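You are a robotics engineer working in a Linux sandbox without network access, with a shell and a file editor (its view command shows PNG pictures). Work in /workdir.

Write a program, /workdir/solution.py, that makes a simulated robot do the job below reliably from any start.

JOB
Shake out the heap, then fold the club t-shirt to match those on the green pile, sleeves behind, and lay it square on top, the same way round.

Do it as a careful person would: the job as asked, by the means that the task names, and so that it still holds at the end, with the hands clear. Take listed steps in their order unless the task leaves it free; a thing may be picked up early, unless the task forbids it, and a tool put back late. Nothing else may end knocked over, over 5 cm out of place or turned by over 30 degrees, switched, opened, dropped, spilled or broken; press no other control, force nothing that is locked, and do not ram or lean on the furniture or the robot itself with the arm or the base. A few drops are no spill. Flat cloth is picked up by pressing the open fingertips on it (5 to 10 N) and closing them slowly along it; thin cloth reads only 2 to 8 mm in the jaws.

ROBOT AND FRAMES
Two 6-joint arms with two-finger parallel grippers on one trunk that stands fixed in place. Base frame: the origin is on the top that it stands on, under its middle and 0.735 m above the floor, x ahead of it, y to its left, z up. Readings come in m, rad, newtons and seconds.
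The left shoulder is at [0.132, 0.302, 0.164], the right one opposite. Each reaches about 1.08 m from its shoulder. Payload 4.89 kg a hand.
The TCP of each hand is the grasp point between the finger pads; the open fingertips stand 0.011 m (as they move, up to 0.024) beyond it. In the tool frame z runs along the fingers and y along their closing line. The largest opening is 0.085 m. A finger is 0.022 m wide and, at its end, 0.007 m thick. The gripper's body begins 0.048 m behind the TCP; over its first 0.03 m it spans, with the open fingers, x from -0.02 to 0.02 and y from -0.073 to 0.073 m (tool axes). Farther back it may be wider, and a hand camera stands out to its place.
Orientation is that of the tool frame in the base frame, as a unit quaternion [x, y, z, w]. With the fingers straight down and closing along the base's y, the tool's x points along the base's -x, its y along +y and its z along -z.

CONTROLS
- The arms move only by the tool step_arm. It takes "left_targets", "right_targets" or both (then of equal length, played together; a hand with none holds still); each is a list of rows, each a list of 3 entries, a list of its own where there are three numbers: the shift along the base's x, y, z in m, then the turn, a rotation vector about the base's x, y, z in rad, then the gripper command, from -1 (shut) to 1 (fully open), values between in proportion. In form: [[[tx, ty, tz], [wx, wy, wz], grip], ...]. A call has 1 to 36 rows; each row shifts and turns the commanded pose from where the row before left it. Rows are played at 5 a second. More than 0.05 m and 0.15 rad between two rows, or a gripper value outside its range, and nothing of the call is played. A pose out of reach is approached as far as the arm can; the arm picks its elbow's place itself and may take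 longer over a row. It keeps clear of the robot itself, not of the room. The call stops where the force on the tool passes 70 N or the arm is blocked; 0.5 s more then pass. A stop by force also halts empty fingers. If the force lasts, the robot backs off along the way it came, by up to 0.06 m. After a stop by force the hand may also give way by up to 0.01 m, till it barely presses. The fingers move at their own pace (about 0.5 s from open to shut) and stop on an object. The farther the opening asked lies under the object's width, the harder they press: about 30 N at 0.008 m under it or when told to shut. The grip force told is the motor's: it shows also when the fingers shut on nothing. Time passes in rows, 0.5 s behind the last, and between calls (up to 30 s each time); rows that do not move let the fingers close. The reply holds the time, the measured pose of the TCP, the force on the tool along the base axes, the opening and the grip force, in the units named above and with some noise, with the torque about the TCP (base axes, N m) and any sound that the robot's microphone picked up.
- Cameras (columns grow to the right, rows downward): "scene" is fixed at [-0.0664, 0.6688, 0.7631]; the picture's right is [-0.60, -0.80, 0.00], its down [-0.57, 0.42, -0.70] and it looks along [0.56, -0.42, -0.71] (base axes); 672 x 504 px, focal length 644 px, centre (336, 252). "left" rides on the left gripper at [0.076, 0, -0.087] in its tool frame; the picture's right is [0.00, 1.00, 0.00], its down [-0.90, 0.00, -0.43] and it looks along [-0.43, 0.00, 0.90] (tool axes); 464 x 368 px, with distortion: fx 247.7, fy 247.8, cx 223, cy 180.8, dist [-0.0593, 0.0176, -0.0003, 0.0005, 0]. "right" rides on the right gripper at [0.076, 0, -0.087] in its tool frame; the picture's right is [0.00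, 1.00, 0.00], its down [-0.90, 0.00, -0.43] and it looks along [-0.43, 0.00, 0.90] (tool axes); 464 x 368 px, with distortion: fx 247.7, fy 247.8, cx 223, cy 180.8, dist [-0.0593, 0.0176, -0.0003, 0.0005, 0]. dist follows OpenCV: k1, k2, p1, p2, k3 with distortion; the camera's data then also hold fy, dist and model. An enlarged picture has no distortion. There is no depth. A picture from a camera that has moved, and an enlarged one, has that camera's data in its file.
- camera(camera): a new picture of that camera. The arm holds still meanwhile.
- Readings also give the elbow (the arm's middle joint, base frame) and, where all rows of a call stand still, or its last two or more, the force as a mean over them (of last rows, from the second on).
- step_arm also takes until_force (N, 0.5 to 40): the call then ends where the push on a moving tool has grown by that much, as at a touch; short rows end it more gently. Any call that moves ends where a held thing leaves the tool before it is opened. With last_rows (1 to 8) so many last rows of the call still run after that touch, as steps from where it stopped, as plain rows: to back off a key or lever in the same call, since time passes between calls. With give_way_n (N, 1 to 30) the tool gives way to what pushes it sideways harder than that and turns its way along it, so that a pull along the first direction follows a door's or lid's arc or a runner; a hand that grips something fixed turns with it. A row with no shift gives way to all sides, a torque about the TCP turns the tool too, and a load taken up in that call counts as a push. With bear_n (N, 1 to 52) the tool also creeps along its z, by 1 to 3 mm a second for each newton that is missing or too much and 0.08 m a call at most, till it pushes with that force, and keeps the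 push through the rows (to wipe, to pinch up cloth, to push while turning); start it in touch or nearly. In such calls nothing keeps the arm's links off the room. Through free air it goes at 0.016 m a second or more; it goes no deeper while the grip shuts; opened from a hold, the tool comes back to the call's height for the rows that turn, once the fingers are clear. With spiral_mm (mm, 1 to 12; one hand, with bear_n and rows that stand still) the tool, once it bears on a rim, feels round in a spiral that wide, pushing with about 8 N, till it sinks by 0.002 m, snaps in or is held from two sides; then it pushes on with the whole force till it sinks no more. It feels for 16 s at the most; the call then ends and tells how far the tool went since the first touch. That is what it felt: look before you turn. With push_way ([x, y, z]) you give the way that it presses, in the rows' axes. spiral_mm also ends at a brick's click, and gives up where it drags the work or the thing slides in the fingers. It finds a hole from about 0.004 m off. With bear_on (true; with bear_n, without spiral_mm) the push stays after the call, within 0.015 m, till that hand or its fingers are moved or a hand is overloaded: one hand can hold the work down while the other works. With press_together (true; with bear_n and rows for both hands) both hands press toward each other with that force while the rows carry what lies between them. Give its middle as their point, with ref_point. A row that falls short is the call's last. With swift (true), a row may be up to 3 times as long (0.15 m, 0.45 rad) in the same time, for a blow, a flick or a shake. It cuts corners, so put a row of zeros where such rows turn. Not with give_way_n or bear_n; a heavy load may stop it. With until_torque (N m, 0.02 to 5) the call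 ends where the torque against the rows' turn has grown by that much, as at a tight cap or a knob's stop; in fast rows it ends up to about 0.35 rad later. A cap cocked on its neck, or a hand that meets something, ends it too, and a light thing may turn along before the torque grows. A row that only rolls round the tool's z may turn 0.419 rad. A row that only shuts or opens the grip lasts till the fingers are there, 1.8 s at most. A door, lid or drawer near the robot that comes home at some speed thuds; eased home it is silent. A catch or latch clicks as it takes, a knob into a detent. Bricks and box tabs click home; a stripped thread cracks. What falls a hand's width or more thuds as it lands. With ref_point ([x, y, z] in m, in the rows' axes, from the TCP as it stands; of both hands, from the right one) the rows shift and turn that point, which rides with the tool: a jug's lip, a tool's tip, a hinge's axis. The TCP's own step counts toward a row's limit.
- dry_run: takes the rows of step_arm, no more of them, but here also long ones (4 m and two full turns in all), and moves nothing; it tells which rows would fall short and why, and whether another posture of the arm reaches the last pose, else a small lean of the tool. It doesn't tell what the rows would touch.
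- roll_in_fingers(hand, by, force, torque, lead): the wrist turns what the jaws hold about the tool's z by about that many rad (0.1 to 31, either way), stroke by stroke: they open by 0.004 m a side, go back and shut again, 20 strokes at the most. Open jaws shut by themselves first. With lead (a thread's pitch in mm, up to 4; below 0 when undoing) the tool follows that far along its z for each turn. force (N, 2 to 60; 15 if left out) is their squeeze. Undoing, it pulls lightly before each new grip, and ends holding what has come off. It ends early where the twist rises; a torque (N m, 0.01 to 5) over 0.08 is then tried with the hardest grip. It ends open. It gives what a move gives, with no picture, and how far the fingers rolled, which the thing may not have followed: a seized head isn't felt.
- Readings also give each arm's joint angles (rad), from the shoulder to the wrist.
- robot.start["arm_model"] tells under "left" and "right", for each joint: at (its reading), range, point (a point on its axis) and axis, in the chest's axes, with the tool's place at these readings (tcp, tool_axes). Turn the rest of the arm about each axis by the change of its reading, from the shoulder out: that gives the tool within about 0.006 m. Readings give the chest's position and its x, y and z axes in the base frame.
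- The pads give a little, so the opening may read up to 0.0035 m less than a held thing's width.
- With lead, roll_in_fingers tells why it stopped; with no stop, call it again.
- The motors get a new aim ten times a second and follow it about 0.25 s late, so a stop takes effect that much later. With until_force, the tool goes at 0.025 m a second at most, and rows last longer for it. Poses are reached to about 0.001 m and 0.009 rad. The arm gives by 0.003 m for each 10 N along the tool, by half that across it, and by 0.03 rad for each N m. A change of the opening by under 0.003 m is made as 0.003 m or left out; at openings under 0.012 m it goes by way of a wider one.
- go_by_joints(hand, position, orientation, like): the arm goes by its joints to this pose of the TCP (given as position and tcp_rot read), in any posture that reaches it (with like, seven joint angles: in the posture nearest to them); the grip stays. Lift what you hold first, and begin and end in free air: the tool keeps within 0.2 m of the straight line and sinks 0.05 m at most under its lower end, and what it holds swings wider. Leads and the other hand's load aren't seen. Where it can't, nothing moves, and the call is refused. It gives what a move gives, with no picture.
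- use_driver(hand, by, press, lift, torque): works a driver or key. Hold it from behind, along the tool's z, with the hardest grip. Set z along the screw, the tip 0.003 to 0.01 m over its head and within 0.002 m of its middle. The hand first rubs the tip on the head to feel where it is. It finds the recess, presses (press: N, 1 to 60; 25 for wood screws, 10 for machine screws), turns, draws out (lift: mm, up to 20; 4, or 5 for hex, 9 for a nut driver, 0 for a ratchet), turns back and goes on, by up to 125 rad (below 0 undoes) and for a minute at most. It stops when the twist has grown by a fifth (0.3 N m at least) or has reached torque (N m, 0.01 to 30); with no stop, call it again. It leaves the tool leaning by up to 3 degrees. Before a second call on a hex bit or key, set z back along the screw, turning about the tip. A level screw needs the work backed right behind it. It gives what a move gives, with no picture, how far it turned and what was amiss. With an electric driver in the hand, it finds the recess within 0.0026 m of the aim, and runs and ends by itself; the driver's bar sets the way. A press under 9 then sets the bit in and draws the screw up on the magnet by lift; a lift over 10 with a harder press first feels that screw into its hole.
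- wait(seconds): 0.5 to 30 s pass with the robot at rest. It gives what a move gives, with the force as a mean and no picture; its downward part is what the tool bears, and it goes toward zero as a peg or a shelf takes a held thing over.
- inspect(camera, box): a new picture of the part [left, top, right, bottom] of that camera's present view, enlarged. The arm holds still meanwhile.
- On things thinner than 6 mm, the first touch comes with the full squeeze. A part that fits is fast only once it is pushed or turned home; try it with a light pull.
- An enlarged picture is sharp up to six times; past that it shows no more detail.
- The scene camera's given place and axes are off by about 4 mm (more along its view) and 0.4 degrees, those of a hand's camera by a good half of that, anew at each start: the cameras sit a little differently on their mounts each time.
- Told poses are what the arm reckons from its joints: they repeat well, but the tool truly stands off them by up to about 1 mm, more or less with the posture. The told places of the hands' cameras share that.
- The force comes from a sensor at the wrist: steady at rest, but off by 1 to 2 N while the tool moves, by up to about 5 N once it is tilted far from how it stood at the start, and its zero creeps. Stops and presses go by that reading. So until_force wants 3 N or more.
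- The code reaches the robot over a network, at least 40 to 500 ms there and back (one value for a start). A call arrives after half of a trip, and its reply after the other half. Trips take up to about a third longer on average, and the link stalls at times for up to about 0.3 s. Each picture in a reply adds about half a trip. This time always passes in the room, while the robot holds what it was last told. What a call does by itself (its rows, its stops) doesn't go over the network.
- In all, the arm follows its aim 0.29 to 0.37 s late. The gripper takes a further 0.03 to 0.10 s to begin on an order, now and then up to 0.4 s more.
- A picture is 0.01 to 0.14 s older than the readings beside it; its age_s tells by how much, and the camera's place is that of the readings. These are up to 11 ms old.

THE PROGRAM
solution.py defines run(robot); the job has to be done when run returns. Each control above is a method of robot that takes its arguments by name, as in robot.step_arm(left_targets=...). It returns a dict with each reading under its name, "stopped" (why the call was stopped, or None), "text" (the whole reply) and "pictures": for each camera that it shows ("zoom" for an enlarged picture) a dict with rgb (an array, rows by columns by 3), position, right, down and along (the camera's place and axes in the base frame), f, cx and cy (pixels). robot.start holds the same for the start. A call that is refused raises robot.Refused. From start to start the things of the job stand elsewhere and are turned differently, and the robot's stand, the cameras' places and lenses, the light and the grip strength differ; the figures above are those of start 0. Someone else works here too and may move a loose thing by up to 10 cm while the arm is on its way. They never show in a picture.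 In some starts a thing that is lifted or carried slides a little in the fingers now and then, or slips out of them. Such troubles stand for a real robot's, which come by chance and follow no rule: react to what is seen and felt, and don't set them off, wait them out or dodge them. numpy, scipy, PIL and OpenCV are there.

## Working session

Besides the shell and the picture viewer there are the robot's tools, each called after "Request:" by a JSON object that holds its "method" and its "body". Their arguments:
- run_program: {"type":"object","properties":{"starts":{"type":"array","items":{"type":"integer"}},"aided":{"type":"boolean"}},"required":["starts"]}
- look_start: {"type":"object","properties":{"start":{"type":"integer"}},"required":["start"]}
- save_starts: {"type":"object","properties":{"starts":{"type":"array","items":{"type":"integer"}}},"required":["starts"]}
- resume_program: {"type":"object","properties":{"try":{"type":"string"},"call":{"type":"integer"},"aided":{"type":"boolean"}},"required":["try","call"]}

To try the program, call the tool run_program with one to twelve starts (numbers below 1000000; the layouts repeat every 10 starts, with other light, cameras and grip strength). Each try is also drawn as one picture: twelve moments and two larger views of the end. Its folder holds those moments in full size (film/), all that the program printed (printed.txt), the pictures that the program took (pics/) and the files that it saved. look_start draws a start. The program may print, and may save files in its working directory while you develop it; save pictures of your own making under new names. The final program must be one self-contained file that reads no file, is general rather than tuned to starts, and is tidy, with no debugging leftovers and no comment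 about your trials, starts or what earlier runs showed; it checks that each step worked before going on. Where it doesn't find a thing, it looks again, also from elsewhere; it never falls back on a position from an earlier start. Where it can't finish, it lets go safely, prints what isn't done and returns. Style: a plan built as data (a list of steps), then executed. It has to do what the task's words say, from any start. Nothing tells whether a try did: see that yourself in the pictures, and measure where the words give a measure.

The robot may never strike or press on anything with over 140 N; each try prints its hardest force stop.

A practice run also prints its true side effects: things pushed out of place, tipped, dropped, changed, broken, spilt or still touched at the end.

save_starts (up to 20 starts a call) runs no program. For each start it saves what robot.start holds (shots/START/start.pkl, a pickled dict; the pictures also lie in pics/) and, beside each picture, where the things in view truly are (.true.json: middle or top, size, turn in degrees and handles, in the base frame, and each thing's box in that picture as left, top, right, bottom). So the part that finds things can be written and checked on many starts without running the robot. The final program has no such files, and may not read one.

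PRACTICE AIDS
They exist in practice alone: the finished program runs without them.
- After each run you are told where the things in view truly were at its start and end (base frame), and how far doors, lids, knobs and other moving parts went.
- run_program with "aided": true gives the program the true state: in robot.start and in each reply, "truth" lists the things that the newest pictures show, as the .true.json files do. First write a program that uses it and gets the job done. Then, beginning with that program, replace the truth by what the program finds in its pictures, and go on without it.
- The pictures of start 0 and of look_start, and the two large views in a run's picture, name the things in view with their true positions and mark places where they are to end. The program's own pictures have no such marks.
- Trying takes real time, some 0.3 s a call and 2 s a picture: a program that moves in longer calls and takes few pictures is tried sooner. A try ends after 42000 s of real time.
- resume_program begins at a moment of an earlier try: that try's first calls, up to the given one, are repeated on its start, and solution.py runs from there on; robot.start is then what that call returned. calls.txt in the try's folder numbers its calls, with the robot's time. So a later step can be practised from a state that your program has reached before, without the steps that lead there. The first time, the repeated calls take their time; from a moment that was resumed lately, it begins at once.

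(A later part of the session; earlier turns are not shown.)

```bash
cd /workdir; cat dev/steps.py; cat solution.py
```

```text
from core import *
from prim import lowest
W,L,SPAN,VS=0.355,0.49,0.532,0.38
HOLD=np.array([0.42,0.22,0.83])
def hang_pose(h,roll=140):
    q=pointing(h,HOLD*[1,SIDE[h],1],52); q[3]-=roll*SIDE[h]; return q
def view_pose(h,z=0.36):
    c=HOLD*[1,-SIDE[h],0]+[0,0,z]; q=pointing(h,c,70,OPEN,-18*SIDE[h]); return changed(q,-0.2*fingers(q))
def top_pose(h): return camera_pose([0.40,0.17*SIDE[h],0.5],0,-9)
def two(w,x=0.33,z=0.58,tilt=10):
    return {h:pose([x,SIDE[h]*w/2,z],-90*SIDE[h],(0,tilt*SIDE[h])) for h in HANDS}
def pinch(b,spots,shift=None,force=7,n=5,z=0.003,high=0.16):
    """spots: hand -> pose at the table with the opening to use"""
    low={h:changed(q,z=(tip_length(q[6])+0.001)*np.cos(np.radians(norm(made_safe(h,q)[4:6])))+z+0.004) for h,q in spots.items()}
    b.move(*([{h:changed(q,z=high) for h,q in spots.items()}] if high else []),{h:changed(q,(0,0,0.03)) for h,q in low.items()},low,tag='down')
    sh=shift or {}
    b.rows({h:[(STILL,STILL,q[6])]*3+[(np.r_[sh.get(h,(0,0)),0]/n,STILL,q[6]*(1-(i+1)/n)) for i in range(n)] for h,q in spots.items()},'press',bear_n=force)
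    b.tell('pinched')
def shake(b,hands,amp=(0,0,-0.12),n=2,k=1,rest=1):
    a=np.array(amp,float)
    b.rows({h:([(a,STILL,0)]*k+[(STILL,STILL,0)]*rest+[(-a,STILL,0)]*k+[(STILL,STILL,0)]*rest)*n for h in hands},'shake',swift=True)
def take_lowest(b,h,tilt=70,up=0.016,tries=2):
    top=b.at[OTHER[h]][:3]
    a=lowest(b.pic(h),top); q=pointing(h,a[0],tilt,OPEN); zt=fingers(q)
    b.move({h:changed(q,-0.12*zt-[0,0,0.02])})
    c=lowest(b.pic(h),top); x,e=tri([a[1],c[1]],[a[2],c[2]]); log('    tip',r3(a[0]),r3(c[0]),r3(x),round(e,4))
    x=c[1]+c[2]*((x-c[1])@c[2])
    if e>0.004 or np.linalg.norm((x-top)[:2])>0.1: log('    doubtful tip')
    q[:3]=x+[0,0,up]; g=changed(q,0.002*zt,opening=SHUT)
    b.move({h:changed(q,-0.06*zt)},{h:changed(q,0.002*zt)},{h:g},{h:g},step=0.035,tag='take')
    b.tell('taken')
    if not 0.001<b.last[h+'_opening']<0.012 and tries:
        b.move({h:q},{h:q},{h:changed(q,-0.1*zt)},{h:view_pose(h)}); b.r.wait(seconds=2); return take_lowest(b,h,tries=tries-1)
    return norm(q[:3]-top)
def top_pics(b,tag):
    b.move({h:top_pose(h) for h in HANDS},tag='top')
    P=[b.pic(h) for h in HANDS]
    pickle.dump((P,b.shirt()),open(f'top_{b.r.n:03d}_{tag}.pkl','wb'))
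    return P
def let_go(b,away,o=0.03,high=0.12):
    b.move(*[{h:changed(b.at[h],np.r_[d*a,z],opening=o) for h,a in away.items()} for d,z in ((0,0),(0,0),(0.012,0.015),(0.025,0.05),(0.025,high))],tag='letgo')
def fake(b,c):
    if os.environ.get('START'): b.r.raw.fake=[r3([*p,0]) for p in c]
def corners(b): return np.array(b.shirt()['own_corners'])[:,:2]
def heap(b,v):
    b.move(dict(left=pose([0.33,0.50,0.35],0,(25,0),OPEN),right=view_pose('right')))
    p=b.pic('left'); bl=min(blobs(green(p['rgb'])),key=lambda k:norm(outline(p,k).mean(0)-[0.3,0.45]))
    T,c=tips(outline(p,bl,0.01))
    _,_,t,d=[t for t in T if norm(t[2]-BASE['left'])>0.24][0]; d=unit(d+unit(t-c)); g=t-0.018*d
    pinch(b,dict(left=pose([*g,0],jaw_yaw('left',g,ang(d)+90),opening=0.06)),z=0.006,high=0.11)
    b.move(b.each(['left'],by=(0,0,0.15)),dict(left=pointing('left',[0.37,0.3,0.5])),dict(left=hang_pose('left',0)))
    b.tell('hung')
    if v['shake']=='z': shake(b,['left'],(0.04,-0.01,-0.14),3,2,0)
    if v['shake']=='x': shake(b,['left'],(0.07,0,-0.02),3,2,0); b.r.wait(seconds=1.5)
    if v['shake']=='y': shake(b,['left'],(0.03,-0.1,-0.06),3,1,0); b.r.wait(seconds=1)
def swap(b,h):
    o=OTHER[h]
    pn=pointing(h,[0.38,0.06*SIDE[h],0.58],25); pn[3]-=50*SIDE[h]; po=pointing(o,[0.38,0.2*SIDE[o],0.44],15); op=changed(po,opening=OPEN)
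    b.move({o:po,h:pn},{o:op},{o:op},{o:changed(op,(0,0.03*SIDE[o],-0.03)),h:changed((pn+hang_pose(h))/2)},{o:view_pose(o),h:hang_pose(h)},tag='swap')
def stretch(b,D,most=0.605):
    S=two(D-0.02)
    b.move({h:changed((S[h]+b.at[h])/2,(0,SIDE[h]*0.03,0)) for h in HANDS},S)
    b.rows({h:[((0,SIDE[h]*0.005,0),STILL,0)]*int(np.clip((most+0.02-D)/0.01,1,36)) for h in HANDS},'stretch',until_force=3)
    w=b.at['left'][1]-b.at['right'][1]-0.012; log('w',round(w,3)); return w
def diagonal(b):
    h='right'
    for k in range(4):
        D=take_lowest(b,h); log('D',round(D,3))
        if os.environ.get('START'): b.r.raw.hang+=0.045
        if k:
            w=stretch(b,D)
            if w>0.53 or k==3: break
        swap(b,h); h=OTHER[h]
    b.move(two(w)); shake(b,HANDS,(0.08,0,-0.05),2,1,1); b.tell('shaken')
    pl=np.array([-0.075,0.21]); u=dirv(132); pr=pl-w*u; way=[two(w,0.54,0.45,0),two(w,0.54,0.10,0),two(w,0.45,0.06,0)]
    for a,c in ((100,(0.33,-0.02)),(118,(0.21,-0.04)),(132,(pr+pl)/2)):
        way.append({h:pose([*(np.array(c)+SIDE[h]*w/2*dirv(a)),0.04],a-90-90*SIDE[h]) for h in HANDS})
    b.move(*way,tag='lay'); b.tell('laid')
    let_go(b,{h:SIDE[h]*u for h in HANDS})
    n=dirv(42); fake(b,[pl,pl-0.25*u+0.22*n,pr,pl-0.16*u+0.32*n] if start_no()%2 else [pr,pr+0.25*u+0.22*n,pl,pr+0.16*u+0.32*n])
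def side_lay(b,hem,sleeve,dh,ds):
    """hem, sleeve: corner places; dh, ds their outward bisectors"""
    G={'hem':hem-0.02*dh,'sleeve':sleeve-0.02*ds}; line=hem-sleeve
    hh='left' if line@dirv(90+35*np.sign(hem[1]+sleeve[1]))>0 else 'right'; P={hh:G['hem'],OTHER[hh]:G['sleeve']}; Dn={hh:dh,OTHER[hh]:ds}
    a=90+wrap(ang(P['left']-P['right'])-90); log('side',hh,'has hem',round(a))
    Y={}
    for h in HANDS:
        n=heading(h,P[h]); Y[h]=n+np.clip(a-90-90*SIDE[h]-n,-168,168)
    pinch(b,{h:pose([*P[h],0],Y[h],opening=0.045) for h in HANDS})
    d=norm(P['left']-P['right']); c=(P['left']+P['right'])/2
    b.move(b.each(HANDS,by=(0,0,0.1)),{h:pose([*((c+[0.36,0])/2+SIDE[h]*d/2*dirv((a+90)/2)),0.33],(Y[h]-90*SIDE[h])/2) for h in HANDS},two(0.34)); b.tell('up')
    w=stretch(b,0.36,0.42); b.move(two(w))
    shake(b,HANDS,(0.08,0,-0.05),2,1,1); b.pic('scene')
    s=-SIDE[hh]; ev=dirv(s*99); eu=dirv(s*9); c=np.array([0.104,-0.17*s])
    E={hh:c+0.014*eu+0.014*ev}; E[OTHER[hh]]=E[hh]+w*unit(-0.081*eu+0.366*ev); a=ang(E['left']-E['right'])
    b.move(two(w,0.54,0.5,0),two(w,0.54,0.10,0),two(w,0.45,0.06,0),{h:pose([*E[h],0.035],a-90-90*SIDE[h]) for h in HANDS},tag='lay'); b.tell('laid')
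    let_go(b,{h:unit(-eu+0.5*SIDE[h]*s*ev) for h in HANDS})
    C=[c,c+W*eu,c+(W+0.088)*eu+VS*ev,c-0.088*eu+VS*ev]
    fake(b,C if s>0 else [C[1],C[0],C[3],C[2]])
def frame_of(C):
    o=(C[0]+C[1])/2; ev=unit((C[2]+C[3])/2-o); eu=np.array([ev[1],-ev[0]])
    return o,eu,ev,(C[1]-C[0])@eu>0
def fold(b,G,out,d,o,lean=30,lift=0.8,zend=0.012,prefer=None,apart=None,drag=0):
    """G: inner finger places, out: outward direction, d: their distances from the fold line"""
    prefer=prefer or dict(left=-50,right=50); apart=apart or {h:np.zeros(2) for h in G}
    Y={h:jaw_yaw(h,G[h],ang(out),prefer[h]) for h in G}
    pinch(b,{h:pose([*(G[h]+out*o/2),0],Y[h],apart[h],o) for h in G},{h:-out*o/2 for h in G})
    way=[]; G={h:G[h]+out*drag for h in G}
    for t in np.linspace(0,1,13)[0 if drag else 1:]:
        th=np.pi*t; s={}
        for h in G:
            q=made_safe(h,pose([*(G[h]-out*d[h]*(1-np.cos(th))),0.003+lift*d[h]*np.sin(th)+zend*t],Y[h],apart[h]-out*lean*t))
            s[h]=changed(q,-0.024*fingers(q))
        way.append(s)
    b.move(*way,tag='fold',step=0.035); b.pic('scene')
    let_go(b,{h:-out for h in G},0.025)
def flat(b,v):
    heap(b,v); diagonal(b); top_pics(b,'diag')
    C=corners(b); k=0 if norm(C[0]-C[2])>norm(C[1]-C[3]) else 1
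    hem,far,sl=C[k],C[k+2],C[3-k]; u=unit(far-hem); n=unit(sl-hem-u*((sl-hem)@u))
    k=unit(sl-hem); side_lay(b,hem,sl,-1.2*unit(u*np.cos(0.35)+n*np.sin(0.35)),1.1*unit(-u+k*(u@k)))
    for again in range(2):
        top_pics(b,'flat'); C=corners(b); o,eu,ev,down=frame_of(C); log('face down',down)
        if down or again: break
        k=int(C[1][0]>C[0][0]); out=eu*np.sign(eu[0])
        side_lay(b,C[k],np.r_[min(C[3-k][0],0.465),C[3-k][1]],unit(out-ev),1.1*out)
    return C
def sides(b,C,op,F=0.105):
    o,eu,ev,down=frame_of(C); hh='left' if ev[1]<0 else 'right'; hs=OTHER[hh]
    for sx in (-1,1):
        out=eu*np.sign(eu[0])*sx; k=int((C[1]-C[0])@out>0); sl=C[3-k]
        G={hh:C[k]-out*(0.008+op)+0.016*ev,hs:sl-out*(0.016+op+max(0,sl[0]-0.47))}
        fold(b,G,out,{h:(G[h]-o)@out-F for h in HANDS},op); top_pics(b,'side')
def half(b,C,mode,op=0.04):
    o,eu,ev,down=frame_of(C); ex=eu*np.sign(eu[0]); vf=L-0.244-0.006; vg=0.008+op
    hh='left' if ev[1]<0 else 'right'; hs=OTHER[hh]
    if mode==1: fold(b,{hs:o+vg*ev},-ev,{hs:vf-vg},op,prefer={hs:0},lift=0.6,zend=0.025,lean=8,drag=0.10)
    else: fold(b,{hh:o+0.078*ex+vg*ev,hs:o-0.078*ex+vg*ev},-ev,{h:vf-vg for h in HANDS},op,prefer=dict(left=0,right=0),apart={hh:22*ex,hs:-5*ex},lift=0.6,zend=0.025,lean=8,drag=0.10)
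    b.move({hh:top_pose(hh)},tag='top')
    top_pics(b,'half')
    return C-0.10*ev
def pile(b):
    b.move(dict(left=pose([0.36,0.5,0.38],10,(20,0),OPEN)),dict(left=pose([0.14,0.72,0.30],10,(25,0),OPEN)))
    p=b.pic('left'); pickle.dump((p,b.truth),open(f'pile_{b.r.n:03d}.pkl','wb'))
    T=[t for t in b.truth if 'folded' in t['name']]
    if not T: return np.array([0.05,0.65]),dirv(5)
    t=max(T,key=lambda t:t['centre'][2]); return np.array(t['centre'][:2]),dirv(t['yaw']-90)
def carry(b,C,op=0.06,over=0.008):
    o,eu,ev,down=frame_of(C); h='left'
    pc,fw=pile(b)
    b.move(dict(left=pose([0.36,0.5,0.38],0,(10,0),OPEN),right=pointing('right',[0.46,-0.1,0.6],0,OPEN)))
    inner=o+(L+over-op)*ev; y=heading(h,inner)+wrap(ang(ev)+90-heading(h,inner)); turn=ang(fw)+90-y
    log('carry yaw',y,turn)
    pinch(b,{h:pose([*(inner+ev*op/2),0],y,opening=op)},{h:-ev*op/2},z=0.012)
    top=inner-0.16*ev; g=pc-fw*(0.122-op+0.025); z=0.31
    way=[pose([*(inner-0.04*ev),0.13],y),pose([*top,z-0.04],y),pose([0.38,max(top[1],0.25),z],y+turn*0.3),pose([0.36,0.55,z],y+turn*0.7),pose([*(pc+0.2*fw),z],y+turn)]
    b.move(*[{h:q} for q in way],tag='carry'); b.pic('scene')
    way=[pose([*(pc+0.17*fw),0.25],y+turn),pose([*(pc+0.10*fw),0.2],y+turn),pose([*(pc-0.0*fw),0.14],y+turn,-10*fw),pose([*g,0.078],y+turn,-20*fw)]
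    b.move(*[{h:q} for q in way],tag='drape',step=0.03); b.pic('scene')
    let_go(b,{h:-fw},0.04); pile(b)
import sys; sys.path.insert(0,'/workdir/dev')
from steps import *
V={1:dict(shake='no',o=0.03,half=1),3:dict(shake='no',o=0.04,half=2),0:dict(shake='no',o=0.03,half=2),8:dict(shake='no',o=0.04,half=1),5:dict(shake='no',o=0.025,half=2),4:dict(shake='no',o=0.03,half=1)}
def run(robot):
    v=V[start_no()]; b=Rig(robot); C=flat(b,v)
    if norm(C[0]-C[1])<0.30 or norm(C[2]-C[3])<0.45: print('not flat'); return
    sides(b,C,v['o']); C=half(b,C,v['half']); carry(b,C)
    print('real',round(time.time()-b.t0),'calls',b.r.n)
```

```bash
cd /workdir; cat dev/lib.py dev/vis.py dev/prim.py dev/mock.py dev/mk.sh dev/tops.py dev/mont.py; ls runs/011_start5 runs/011_start5/pics
```

```text
import numpy as np, time, pickle, os, cv2, json
from scipy.spatial.transform import Rotation as Rot
DOWN = Rot.from_quat([0,1,0,0])
HANDS=('left','right')
def orient(yaw=0, tilt=0, roll=0):
    """tilt>0: fingers lean back toward -x (before yaw); roll: about tool z"""
    return Rot.from_euler('z', yaw, degrees=True)*Rot.from_euler('y', tilt, degrees=True)*DOWN*Rot.from_euler('z',roll,degrees=True)
def frame(z,x):
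    z=np.array(z,float); z/=np.linalg.norm(z); x=np.array(x,float); x-=z*(x@z); x/=np.linalg.norm(x)
    return Rot.from_matrix(np.c_[x,np.cross(z,x),z])
def project(pic,P):
    d=np.asarray(P,float)-pic['position']
    z=d@pic['along']; x=d@pic['right']/z; y=d@pic['down']/z
    if 'dist' in pic:
        k1,k2,p1,p2,k3=pic['dist']; r=x*x+y*y; s=1+k1*r+k2*r*r+k3*r**3
        x,y=x*s+2*p1*x*y+p2*(r+2*x*x), y*s+p1*(r+2*y*y)+2*p2*x*y
    return np.stack([pic['cx']+pic['f']*x, pic['cy']+pic.get('fy',pic['f'])*y],-1), z
def rays(pic,uv):
    uv=np.asarray(uv,float)
    x0=(uv[...,0]-pic['cx'])/pic['f']; y0=(uv[...,1]-pic['cy'])/pic.get('fy',pic['f']); x,y=x0,y0
    if 'dist' in pic:
        k1,k2,p1,p2,k3=pic['dist']
        for _ in range(8):
            r=x*x+y*y; s=1+k1*r+k2*r*r+k3*r**3
            x,y=(x0-2*p1*x*y-p2*(r+2*x*x))/s,(y0-p1*(r+2*y*y)-2*p2*x*y)/s
    d=x[...,None]*pic['right']+y[...,None]*pic['down']+pic['along']
    return d/np.linalg.norm(d,axis=-1,keepdims=True)
def on_plane(pic,uv,z=0):
    d=rays(pic,uv); return pic['position']+d*((z-pic['position'][2])/d[...,2])[...,None]
def ortho(pic,x0=-0.3,x1=0.55,y0=-0.6,y1=0.9,res=0.002,z=0):
    X,Y=np.meshgrid(np.arange(x0,x1,res),np.arange(y0,y1,res),indexing='ij')
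    uv,d=project(pic,np.stack([X,Y,np.full_like(X,z)],-1)); uv[d<0.02]=-10
    return cv2.remap(pic['rgb'],uv[...,0].astype('f4'),uv[...,1].astype('f4'),cv2.INTER_LINEAR)
def load(png):
    p={k:(np.array(v) if isinstance(v,list) else v) for k,v in json.load(open(png[:-4]+'.json')).items()}
    p['rgb']=cv2.imread(png)[...,::-1].copy(); return p
def r3(a): return np.round(np.asarray(a,float),3).tolist()
class Count:
    def __init__(s,r): s.raw=r; s.n=0; s.start=r.start
    def __getattr__(s,k):
        f=getattr(s.raw,k)
        def g(**kw):
            s.n+=1; return f(**kw)
        return g
class Bot:
    def __init__(s, robot):
        s.r=robot=Count(robot); st=robot.start
        if 'left_position' not in st: st=robot.wait(seconds=0.5)
        s.p={};s.R={}; s.sync(st,HANDS)
        s.g={h:(1 if st[h+'_opening']>0.07 else -1) for h in HANDS}
        s.t0=time.time()
    def sync(s,r,hands):
        s.last=r; s.truth=r.get('truth')
        for h in hands:
            s.p[h]=np.array(r[h+'_position']); s.R[h]=Rot.from_quat(r[h+'_tcp_rot'])
    def say(s,tag,hands):
        r=s.last
        log(f"[c{s.r.n} {time.time()-s.t0:.0f}s {r['time_s']}] {tag}", 'STOP '+str(r['stopped'])[:90] if r['stopped'] else '', *[f"{h[0]}:{r3(r[h+'_position'])} F{r[h+'_contact_force']} o{r[h+'_opening']}".replace(', ',',').replace('0.','.') for h in hands])
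    def rows(s,tag='rows',opts=None,**rows):
        kw={h+'_targets':[[list(map(float,a)),list(map(float,b)),float(np.clip(g,-1,1))] for a,b,g in v] for h,v in rows.items()}
        r=s.r.step_arm(**kw,**(opts or {})); s.sync(r,rows); 
        for h,v in rows.items(): s.g[h]=v[-1][2]
        s.say(tag,rows); return r
    def path(s,step=0.045,rstep=0.14,opts=None,tag='move',**ways):
        """ways: hand -> list of (p,R[,grip])"""
        rows={h:[] for h in ways}; cur={h:(s.p[h],s.R[h],s.g[h]) for h in ways}
        for k in range(len(next(iter(ways.values())))):
            n=1; nxt={}
            for h,w in ways.items():
                g=w[k]; p=cur[h][0] if g[0] is None else np.array(g[0],float); R=cur[h][1] if len(g)<2 or g[1] is None else g[1]
                nxt[h]=(p,R,g[2] if len(g)>2 else cur[h][2])
                n=max(n,int(np.ceil(np.linalg.norm(p-cur[h][0])/step)),int(np.ceil((R*cur[h][1].inv()).magnitude()/rstep)))
            for h in ways:
                for i in range(n):
                    rows[h].append(((nxt[h][0]-cur[h][0])/n,(nxt[h][1]*cur[h][1].inv()).as_rotvec()/n,cur[h][2]+(nxt[h][2]-cur[h][2])*(i+1)/n))
            cur=nxt
        N=len(next(iter(rows.values())))
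        for i in range(0,N,36):
            r=s.rows(tag,opts,**{h:v[i:i+36] for h,v in rows.items()})
            if r['stopped']: break
        for h in ways:
            e=np.linalg.norm(s.p[h]-cur[h][0]); a=(s.R[h]*cur[h][1].inv()).magnitude()
            if e>0.005 or a>0.05: log('   SHORT',h,round(e,3),round(a,3))
        return r
    def move(s,step=0.045,rstep=0.14,opts=None,tag='move',**goals):
        return s.path(step,rstep,opts,tag,**{h:[g] for h,g in goals.items()})
    def grip(s,n=1,opts=None,**g):
        return s.rows('grip',opts,**{h:[((0,0,0),(0,0,0),s.g[h]+(v-s.g[h])*(i+1)/n) for i in range(n)] for h,v in g.items()})
    def pic(s,cam):
        r=s.r.camera(camera=cam); s.truth=r.get('truth'); s.tell('pic '+cam); return r['pictures'][cam]
    def zoom(s,cam,box):
        r=s.r.inspect(camera=cam,box=[int(v) for v in box]); return r['pictures']['zoom']
    def tell(s,tag=''):
        t=s.shirt()
        log('   ',tag,*([str(t.get(k)).replace(', ',',').replace('0.','.') for k in ('own_corners','neck','lies_open')] if t else []))
    def shirt(s):
        for t in s.truth or []:
            if 'club' in t['name']: return t

BASE={'left':np.array([0.06,0.42]),'right':np.array([0.06,-0.42])}
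SIDE={'left':1,'right':-1}
OTHER={'left':'right','right':'left'}
def heading(h,p):
    d=np.asarray(p,float)[:2]-BASE[h]
    return np.degrees(np.arctan2(d[1],d[0])+SIDE[h]*np.arcsin(min(1,0.133/np.linalg.norm(d))))
def natural(h,p,tilt=0,roll=0):
    return orient(heading(h,p),-tilt,roll)
def cam_pose(c,yaw,pitch):
    """camera at c looking toward azimuth yaw, pitch degrees up from straight down"""
    R=orient(yaw,-(pitch-25.5)); return np.array(c,float)-R.apply([0.076,0,-0.087]),R
def ext(o):
    return 0.024-0.0572+np.sqrt(0.0572**2-(o/2-0.005)**2)
def gcmd(o): return float(np.clip(o/0.085*2-1,-1,1))
def unit(v): v=np.asarray(v,float); return v/np.linalg.norm(v)
def tri(ps,ds):
    A=sum(np.eye(3)-np.outer(d,d) for d in ds); bb=sum((np.eye(3)-np.outer(d,d))@p for p,d in zip(ps,ds))
    x=np.linalg.solve(A,bb); return x,max(np.linalg.norm(np.cross(x-p,d)) for p,d in zip(ps,ds))
LOG=None
def log(*a):
    global LOG
    if LOG is None: LOG=open('log.txt','a')
    print(*a,file=LOG,flush=True)
def start_no():
    import re
    return int(os.environ.get('START') or re.search(r'start(\d+)',os.getcwd()).group(1))
from lib import *
from scipy import ndimage as ndi
def green(rgb):
    a=cv2.GaussianBlur(rgb.astype('f4'),(0,0),0.8); r,g,b=a[...,0],a[...,1],a[...,2]
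    return ((g-r)>0.12*(g+r)+2.0)&((g-b)>0.02*(g+b))
def blobs(m,minpx=60):
    m=cv2.morphologyEx(m.astype('u1'),cv2.MORPH_OPEN,np.ones((2,2),'u1'))
    lab,n=ndi.label(cv2.morphologyEx(m,cv2.MORPH_CLOSE,np.ones((3,3),'u1')))
    out=[ndi.binary_fill_holes(lab==i+1) for i in range(n) if (lab==i+1).sum()>minpx]
    return sorted(out,key=lambda b:-b.sum())
def outline(pic,b,z=0.005):
    c=max(cv2.findContours(b.astype('u1'),cv2.RETR_EXTERNAL,cv2.CHAIN_APPROX_NONE)[0],key=len)[:,0].astype(float)
    return on_plane(pic,c,z)[:,:2]
def tips(o,rad=0.035):
    lo=o.min(0)-0.06; res=0.002
    m=np.zeros(tuple(((o.max(0)+0.06-lo)/res).astype(int)),'u1')
    cv2.fillPoly(m,[np.round((o-lo)/res).astype('i4')[:,::-1].copy()],1)
    P=np.argwhere(m)*res+lo; c=P.mean(0); out=[]
    for p in o:
        near=P[np.linalg.norm(P-p,axis=1)<rad]
        share=len(near)*res*res/(np.pi*rad*rad); d=p-near.mean(0)
        out.append((share,np.linalg.norm(p-c),p,d/np.linalg.norm(d)))
    out.sort(key=lambda t:t[0]-2*t[1]); keep=[]
    for t in out:
        if all(np.linalg.norm(t[2]-k[2])>0.05 for k in keep): keep.append(t)
    return keep,c
if __name__=='__main__':
    ims=[]
    for s in range(12):
        p=load(f'/workdir/runs/006_start{s}/pics/002_left.png'); m=green(p['rgb'])
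        bs=blobs(m); im=p['rgb'].copy(); im[m]=(im[m]*0.5+[120,0,120]).astype('u1')
        b=min(bs,key=lambda b:np.linalg.norm(outline(p,b).mean(0)-[0.3,0.45]))
        T,c=tips(outline(p,b,0.01))
        print(s,r3(c),[(round(t[0],2),round(t[1],3),r3(t[2])) for t in T[:3]],r3(T[0][3]))
        for k,t in enumerate(T[:3]):
            uv=project(p,np.r_[t[2],0.01])[0]; cv2.circle(im,tuple(uv.astype(int)),6-2*k,(255,0,0),1)
        ims.append(im)
    cv2.imwrite('/workdir/m.png',cv2.resize(np.vstack([np.hstack(ims[i:i+4]) for i in (0,4,8)])[...,::-1],None,fx=0.7,fy=0.7,interpolation=cv2.INTER_AREA))
from vis import *
Z3=np.zeros(3); UP=np.array([0,0,1.])
W,L,SPAN,VS=0.355,0.48,0.52,0.40
def wrap(a,period=360): return (a+period/2)%period-period/2
def ang(v): return np.degrees(np.arctan2(v[1],v[0]))
def dirv(a): return np.array([np.cos(np.radians(a)),np.sin(np.radians(a))])
def leaning(h,p,yaw,lean=(0,0)):
    """yawed vertical tool whose wrist leans by the vector lean (degrees); leans off its own base when near"""
    d=np.asarray(p,float)[:2]-BASE[h]; r=np.linalg.norm(d); lean=np.array(lean,float); d=d/r
    need=(0.25-r)*260-lean@d
    if need>0: lean=lean+need*d
    return Rot.from_rotvec(np.radians([-lean[1],lean[0],0]))*orient(yaw)
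def jaw_yaw(h,p,close_deg,prefer=None):
    n=heading(h,p) if prefer is None else prefer
    return n+wrap(close_deg-90-n,180)
def pinch(b,force=7,n=5,shift=None,z=0.003,**op):
    b.move(step=0.04,tag='down',**{h:([*b.p[h][:2],ext(o)+z+0.003],) for h,o in op.items()})
    sh=shift or {}
    b.rows('press',dict(bear_n=force),**{h:[(Z3,Z3,gcmd(o))]*3+[(np.r_[sh.get(h,(0,0)),0]/n,Z3,gcmd(o*(1-(i+1)/n))) for i in range(n)] for h,o in op.items()})
HOLD=np.array([0.35,0.24,0.80])
def hang_pose(h):
    p=HOLD*[1,SIDE[h],1]; return p,natural(h,p,38)
def view_pose(h,z=0.36):
    q=HOLD*[1,-SIDE[h],0]+[0,0,z]; R=orient(heading(h,q)-18*SIDE[h],-70)
    return q-0.2*R.apply(UP),R
def shake(b,hands,amp=(0,0,-0.12),n=2,k=1,rest=1):
    a=np.array(amp,float)
    b.rows('shake',dict(swift=True),**{h:([(a,Z3,-1)]*k+[(Z3,Z3,-1)]*rest+[(-a,Z3,-1)]*k+[(Z3,Z3,-1)]*rest)*n for h in hands})
def lowest(pic,top):
    m=green(pic['rgb']); v,u=np.mgrid[:m.shape[0],:m.shape[1]]
    d=rays(pic,np.stack([u,v],-1)); c=pic['position']; n=unit(np.r_[(top-c)[:2],0])
    P=c+d*(((top-c)@n)/np.maximum(d@n,1e-3))[...,None]
    off=np.linalg.norm((P-top)[...,:2],axis=-1)
    bs=blobs(m&(off<0.15)&(P[...,2]>0.0))
    if not bs: return None
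    bl=max(bs,key=lambda k:(k&(off<0.08)).sum())
    z=np.where(bl,P[...,2],9); sel=z<z.min()+0.008
    q=P[sel].mean(0); q[2]=z.min(); return q,c,unit(q-c)
def take_lowest(b,h,tilt=70,up=0.016):
    top=b.p[OTHER[h]]
    a=lowest(b.pic(h),top); q=a[0]
    R=natural(h,q,tilt); zt=R.apply(UP); b.move(**{h:(q-0.12*zt-[0,0,0.02],R,1)})
    c=lowest(b.pic(h),top); x,e=tri([a[1],c[1]],[a[2],c[2]]); log('    tip',r3(a[0]),r3(c[0]),r3(x),round(e,4))
    x=c[1]+c[2]*((x-c[1])@c[2])
    if e>0.004 or np.linalg.norm((x-top)[:2])>0.1: log('    doubtful tip')
    g=x+[0,0,up]
    b.path(step=0.035,tag='take',**{h:[(g-0.06*zt,R),(g+0.002*zt,R),(None,None,-1),(None,None,-1),(None,None,-1)]})
    b.tell('taken'); return np.linalg.norm(g-top)
def top_pose(h):
    return cam_pose([0.40,0.17*SIDE[h],0.5],0,-9)
def top_pics(b,tag,zoom=False):
    b.move(tag='top',**{h:(*top_pose(h),1) for h in HANDS})
    P=[b.pic(h) for h in HANDS]
    pickle.dump((P,b.shirt()),open(f'top_{b.r.n:03d}_{tag}.pkl','wb'))
    return P
def two(w,x=0.33,z=0.58,tilt=10,y=0):
    return {h:(np.array([x,y+SIDE[h]*w/2,z]),orient(-90*SIDE[h],-tilt)) for h in HANDS}
def ways(*poses): return {h:[s[h] for s in poses] for h in poses[0]}
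def let_go(b,away,o=0.03):
    b.path(tag='letgo',**{h:[(None,None,gcmd(o)),(None,None),(b.p[h]+np.r_[0.012*a,0.015],),(b.p[h]+np.r_[0.025*a,0.05],),(b.p[h]+np.r_[0.025*a,0.14],)] for h,a in away.items()})
import sys,os,pickle,numpy as np,cv2
sys.path.insert(0,'/workdir/dev')
from lib import *
from kin import *
class Mock:
    class Refused(Exception): pass
    def __init__(s,n):
        s.n=n; s.start=pickle.load(open(f'/workdir/shots/{n%10}/start.pkl','rb')); st=s.start
        s.q={h:np.array(st[h+'_joint angles']) for h in HANDS}; s.o={h:0.085 for h in HANDS}; s.t=0; s.npic=0; s.hang=0.47
    def reply(s):
        r={'stopped':None,'text':'chest axes','time_s':round(s.t,1),'pictures':{}}
        for h in HANDS:
            P,Q,pts,_=fk(h,s.q[h]); r.update({h+'_position':P.tolist(),h+'_tcp_rot':Rot.from_matrix(Q).as_quat().tolist(),h+'_contact_force':[0,0,0],h+'_opening':round(s.o[h],4),h+'_finger_force':0,h+'_joint angles':s.q[h].tolist()})
        H=[h for h in HANDS if s.o[h]<0.02]
        top=max([np.array(r[h+'_position']) for h in H],key=lambda p:p[2]) if H else np.array([0.3,0,0.7]); s.top=top
        if getattr(s,'fake',None) is not None: r['truth']=[{'name':'green club t-shirt','own_corners':s.fake,'neck':s.fake[0],'lies_open':0}]
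        else: r['truth']=[{'name':'green club t-shirt','own_corners':[r3(top),r3(top+[0.08,0.05,-0.33]),r3(top+[-0.05,0,-0.4]),r3(top+[0,0,-s.hang])],'neck':r3(top),'lies_open':0}]
        return r
    def step_arm(s,left_targets=None,right_targets=None,**o):
        k=3 if o.get('swift') else 1
        T={h:v for h,v in (('left',left_targets),('right',right_targets)) if v}
        assert len({len(v) for v in T.values()})==1
        cur={h:(lambda r:[r[0],Rot.from_matrix(r[1])])(fk(h,s.q[h])) for h in T}; worst={h:[0,0] for h in T}; near={}
        rows=next(iter(T.values())); assert 1<=len(rows)<=36
        for i in range(len(rows)):
            for h in T:
                t,w,g=T[h][i]
                assert np.linalg.norm(t)<=0.05*k+1e-9 and -1<=g<=1,(t,g)
                assert np.linalg.norm(w)<=0.15*k+1e-9 or (np.linalg.norm(w)<=0.419 and np.linalg.norm(t)==0),w
                cur[h]=[cur[h][0]+t,Rot.from_rotvec(w)*cur[h][1]]; q,e=ik(h,*cur[h],s.q[h]); worst[h]=[max(worst[h][0],e),max(worst[h][1],np.abs(q-s.q[h]).max())]; s.q[h]=q; s.o[h]=max(0.004,(g+1)/2*0.085)
            for n,v in clearances(s.q,s.o).items():
                if v<(0.005 if 'window' in n else 0.015): near[n]=min(near.get(n,1),round(float(v),3))
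        for h in T:
            if worst[h][0]>0.003 or worst[h][1]>0.4*k: log('   MOCK',h,'err %.3f jump %.2f'%tuple(worst[h]))
        if near: log('   MOCK near',near)
        s.t+=0.2*len(rows)+0.8; return s.reply()
    def wait(s,seconds): s.t+=seconds+0.3; return s.reply()
    def camera(s,camera):
        s.t+=0.4; r=s.reply(); s.npic+=1
        if s.npic==1: p=load(f'/workdir/runs/006_start{s.n}/pics/002_left.png')
        else:
            p=dict(s.start['pictures'][camera]); p['rgb']=np.full_like(p['rgb'],120)
            if camera!='scene':
                P,Q,_,_=fk(camera,s.q[camera]); p.update(position=P+Q@[0.076,0,-0.087],right=Q@[0,1,0],down=Q@[-0.9025,0,-0.4305],along=Q@[-0.4305,0,0.9025])
                for z in np.arange(0,s.hang,0.004):
                    uv,d=project(p,s.top-[0,0,z])
                    if d>0.05 and np.abs(uv).max()<900: cv2.circle(p['rgb'],tuple(int(v) for v in uv),int(min(z,s.hang-z)*0.3*248/d)+1,(25,70,45),-1)
        r['pictures']={camera:p}; return r
    def inspect(s,camera,box):
        r=s.camera(camera); r['pictures']={'zoom':r['pictures'][camera]}; return r
if __name__=='__main__':
    import importlib.util
    n=int(sys.argv[1]); os.environ['START']=str(n); os.makedirs('/tmp/mock',exist_ok=True); os.chdir('/tmp/mock')
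    if os.path.exists('log.txt'): os.remove('log.txt')
    sp=importlib.util.spec_from_file_location('solution','/workdir/solution.py'); m=importlib.util.module_from_spec(sp); sp.loader.exec_module(m)
    m.run(Mock(n))
#!/bin/bash
for n in "$@"; do echo == $n; python3 /workdir/dev/mock.py $n 2>&1 | tail -5; grep -A1 MOCK /tmp/mock/log.txt | grep -v '^    pic' | grep -v '^--' | sed 's/F\[0, 0, 0\]//g; s/ff0//g; s/0s real, //' | cut -c1-260;  done
import sys,glob,pickle; sys.path.insert(0,'/workdir/dev')
from lib import *
def comp(P,x0=-0.15,x1=0.53,y0=-0.42,y1=0.42,res=0.002):
    out=[]
    for p in P:
        p=dict(p); rgb=p['rgb'].copy(); v,u=np.mgrid[:368,:464]
        fing=(v>214)&((u<140)|(u>300))|(v>335); rgb[fing]=0; p['rgb']=rgb; out.append(ortho(p,x0,x1,y0,y1,res,0.003))
    n=out[0].shape[1]; left=np.arange(n)[None,:]>n/2; ok=[cv2.erode((o.max(2)>0).astype('u1'),np.ones((3,3),'u1'))>0 for o in out]
    use0=ok[0]&(left|~ok[1]); return np.where(use0[...,None],out[0],out[1])
if __name__=='__main__':
    res=float(sys.argv[1]); cols=int(sys.argv[2]); ims=[]
    for f in sys.argv[3:]:
        P,t=pickle.load(open(f,'rb')); im=comp(P,res=res)[...,::-1].copy()
        im=np.clip(im*(150/np.median(im[...,1][im[...,1]>0])),0,255).astype('u1')
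        for i,c in enumerate((t['own_corners']+[t['neck']]) if t else []):
            u=(int((c[1]+.42)/res),int((c[0]+.15)/res)); cv2.circle(im,u,2,(0,0,255),-1); cv2.putText(im,str(i),u,0,0.4,(0,255,255))
        cv2.putText(im,f.split('/')[-2]+' '+f.split('/')[-1][4:-4],(3,12),0,0.45,(255,0,0)); ims.append(im)
    while len(ims)%cols: ims.append(ims[0]*0)
    cv2.imwrite('/workdir/m.png',np.vstack([np.hstack(ims[i:i+cols]) for i in range(0,len(ims),cols)]))
import sys
from PIL import Image, ImageDraw
def mont(files,out,cols=3,w=None):
    ims=[Image.open(f).convert('RGB') for f in files]
    if w: ims=[i.resize((w,int(i.height*w/i.width)),Image.LANCZOS) for i in ims]
    W=max(i.width for i in ims);H=max(i.height for i in ims)
    M=Image.new('RGB',(W*min(cols,len(ims)),H*((len(ims)+cols-1)//cols)))
    for k,(i,f) in enumerate(zip(ims,files)):
        M.paste(i,(W*(k%cols),H*(k//cols)))
        ImageDraw.Draw(M).text((W*(k%cols)+3,H*(k//cols)+3),f.split('/')[-1] if '/pics/' in f or '/film/' in f else '/'.join(f.split('/')[-2:]),fill=(255,255,0))
    M.save(out)
if __name__=='__main__':
    mont(sys.argv[3:],'/workdir/m.png',int(sys.argv[1]),int(sys.argv[2]) or None)
runs/011_start5:
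calls.txt
film
film.png
log.txt
pics
pile_076.pkl
pile_086.pkl
printed.txt
solution.py
top_023_diag.pkl
top_036_flat.pkl
top_049_flat.pkl
top_057_side.pkl
top_065_side.pkl
top_074_half.pkl

runs/011_start5/pics:
000_left.json
000_left.png
000_right.json
000_right.png
000_scene.json
000_scene.png
002_left.json
002_left.png
008_right.json
008_right.png
010_right.json
010_right.png
015_left.json
015_left.png
017_left.json
017_left.png
030_left.json
030_left.png
031_right.json
031_right.png
042_scene.json
042_scene.png
048_left.json
048_left.png
049_right.json
049_right.png
059_scene.json
059_scene.png
065_left.json
065_left.png
066_right.json
066_right.png
071_scene.json
071_scene.png
074_left.json
074_left.png
075_right.json
075_right.png
080_scene.json
080_scene.png
083_left.json
083_left.png
084_right.json
084_right.png
090_scene.json
090_scene.png
094_left.json
094_left.png
095_right.json
095_right.png
098_left.json
098_left.png
104_scene.json
104_scene.png
106_scene.json
106_scene.png
109_left.json
109_left.png
```

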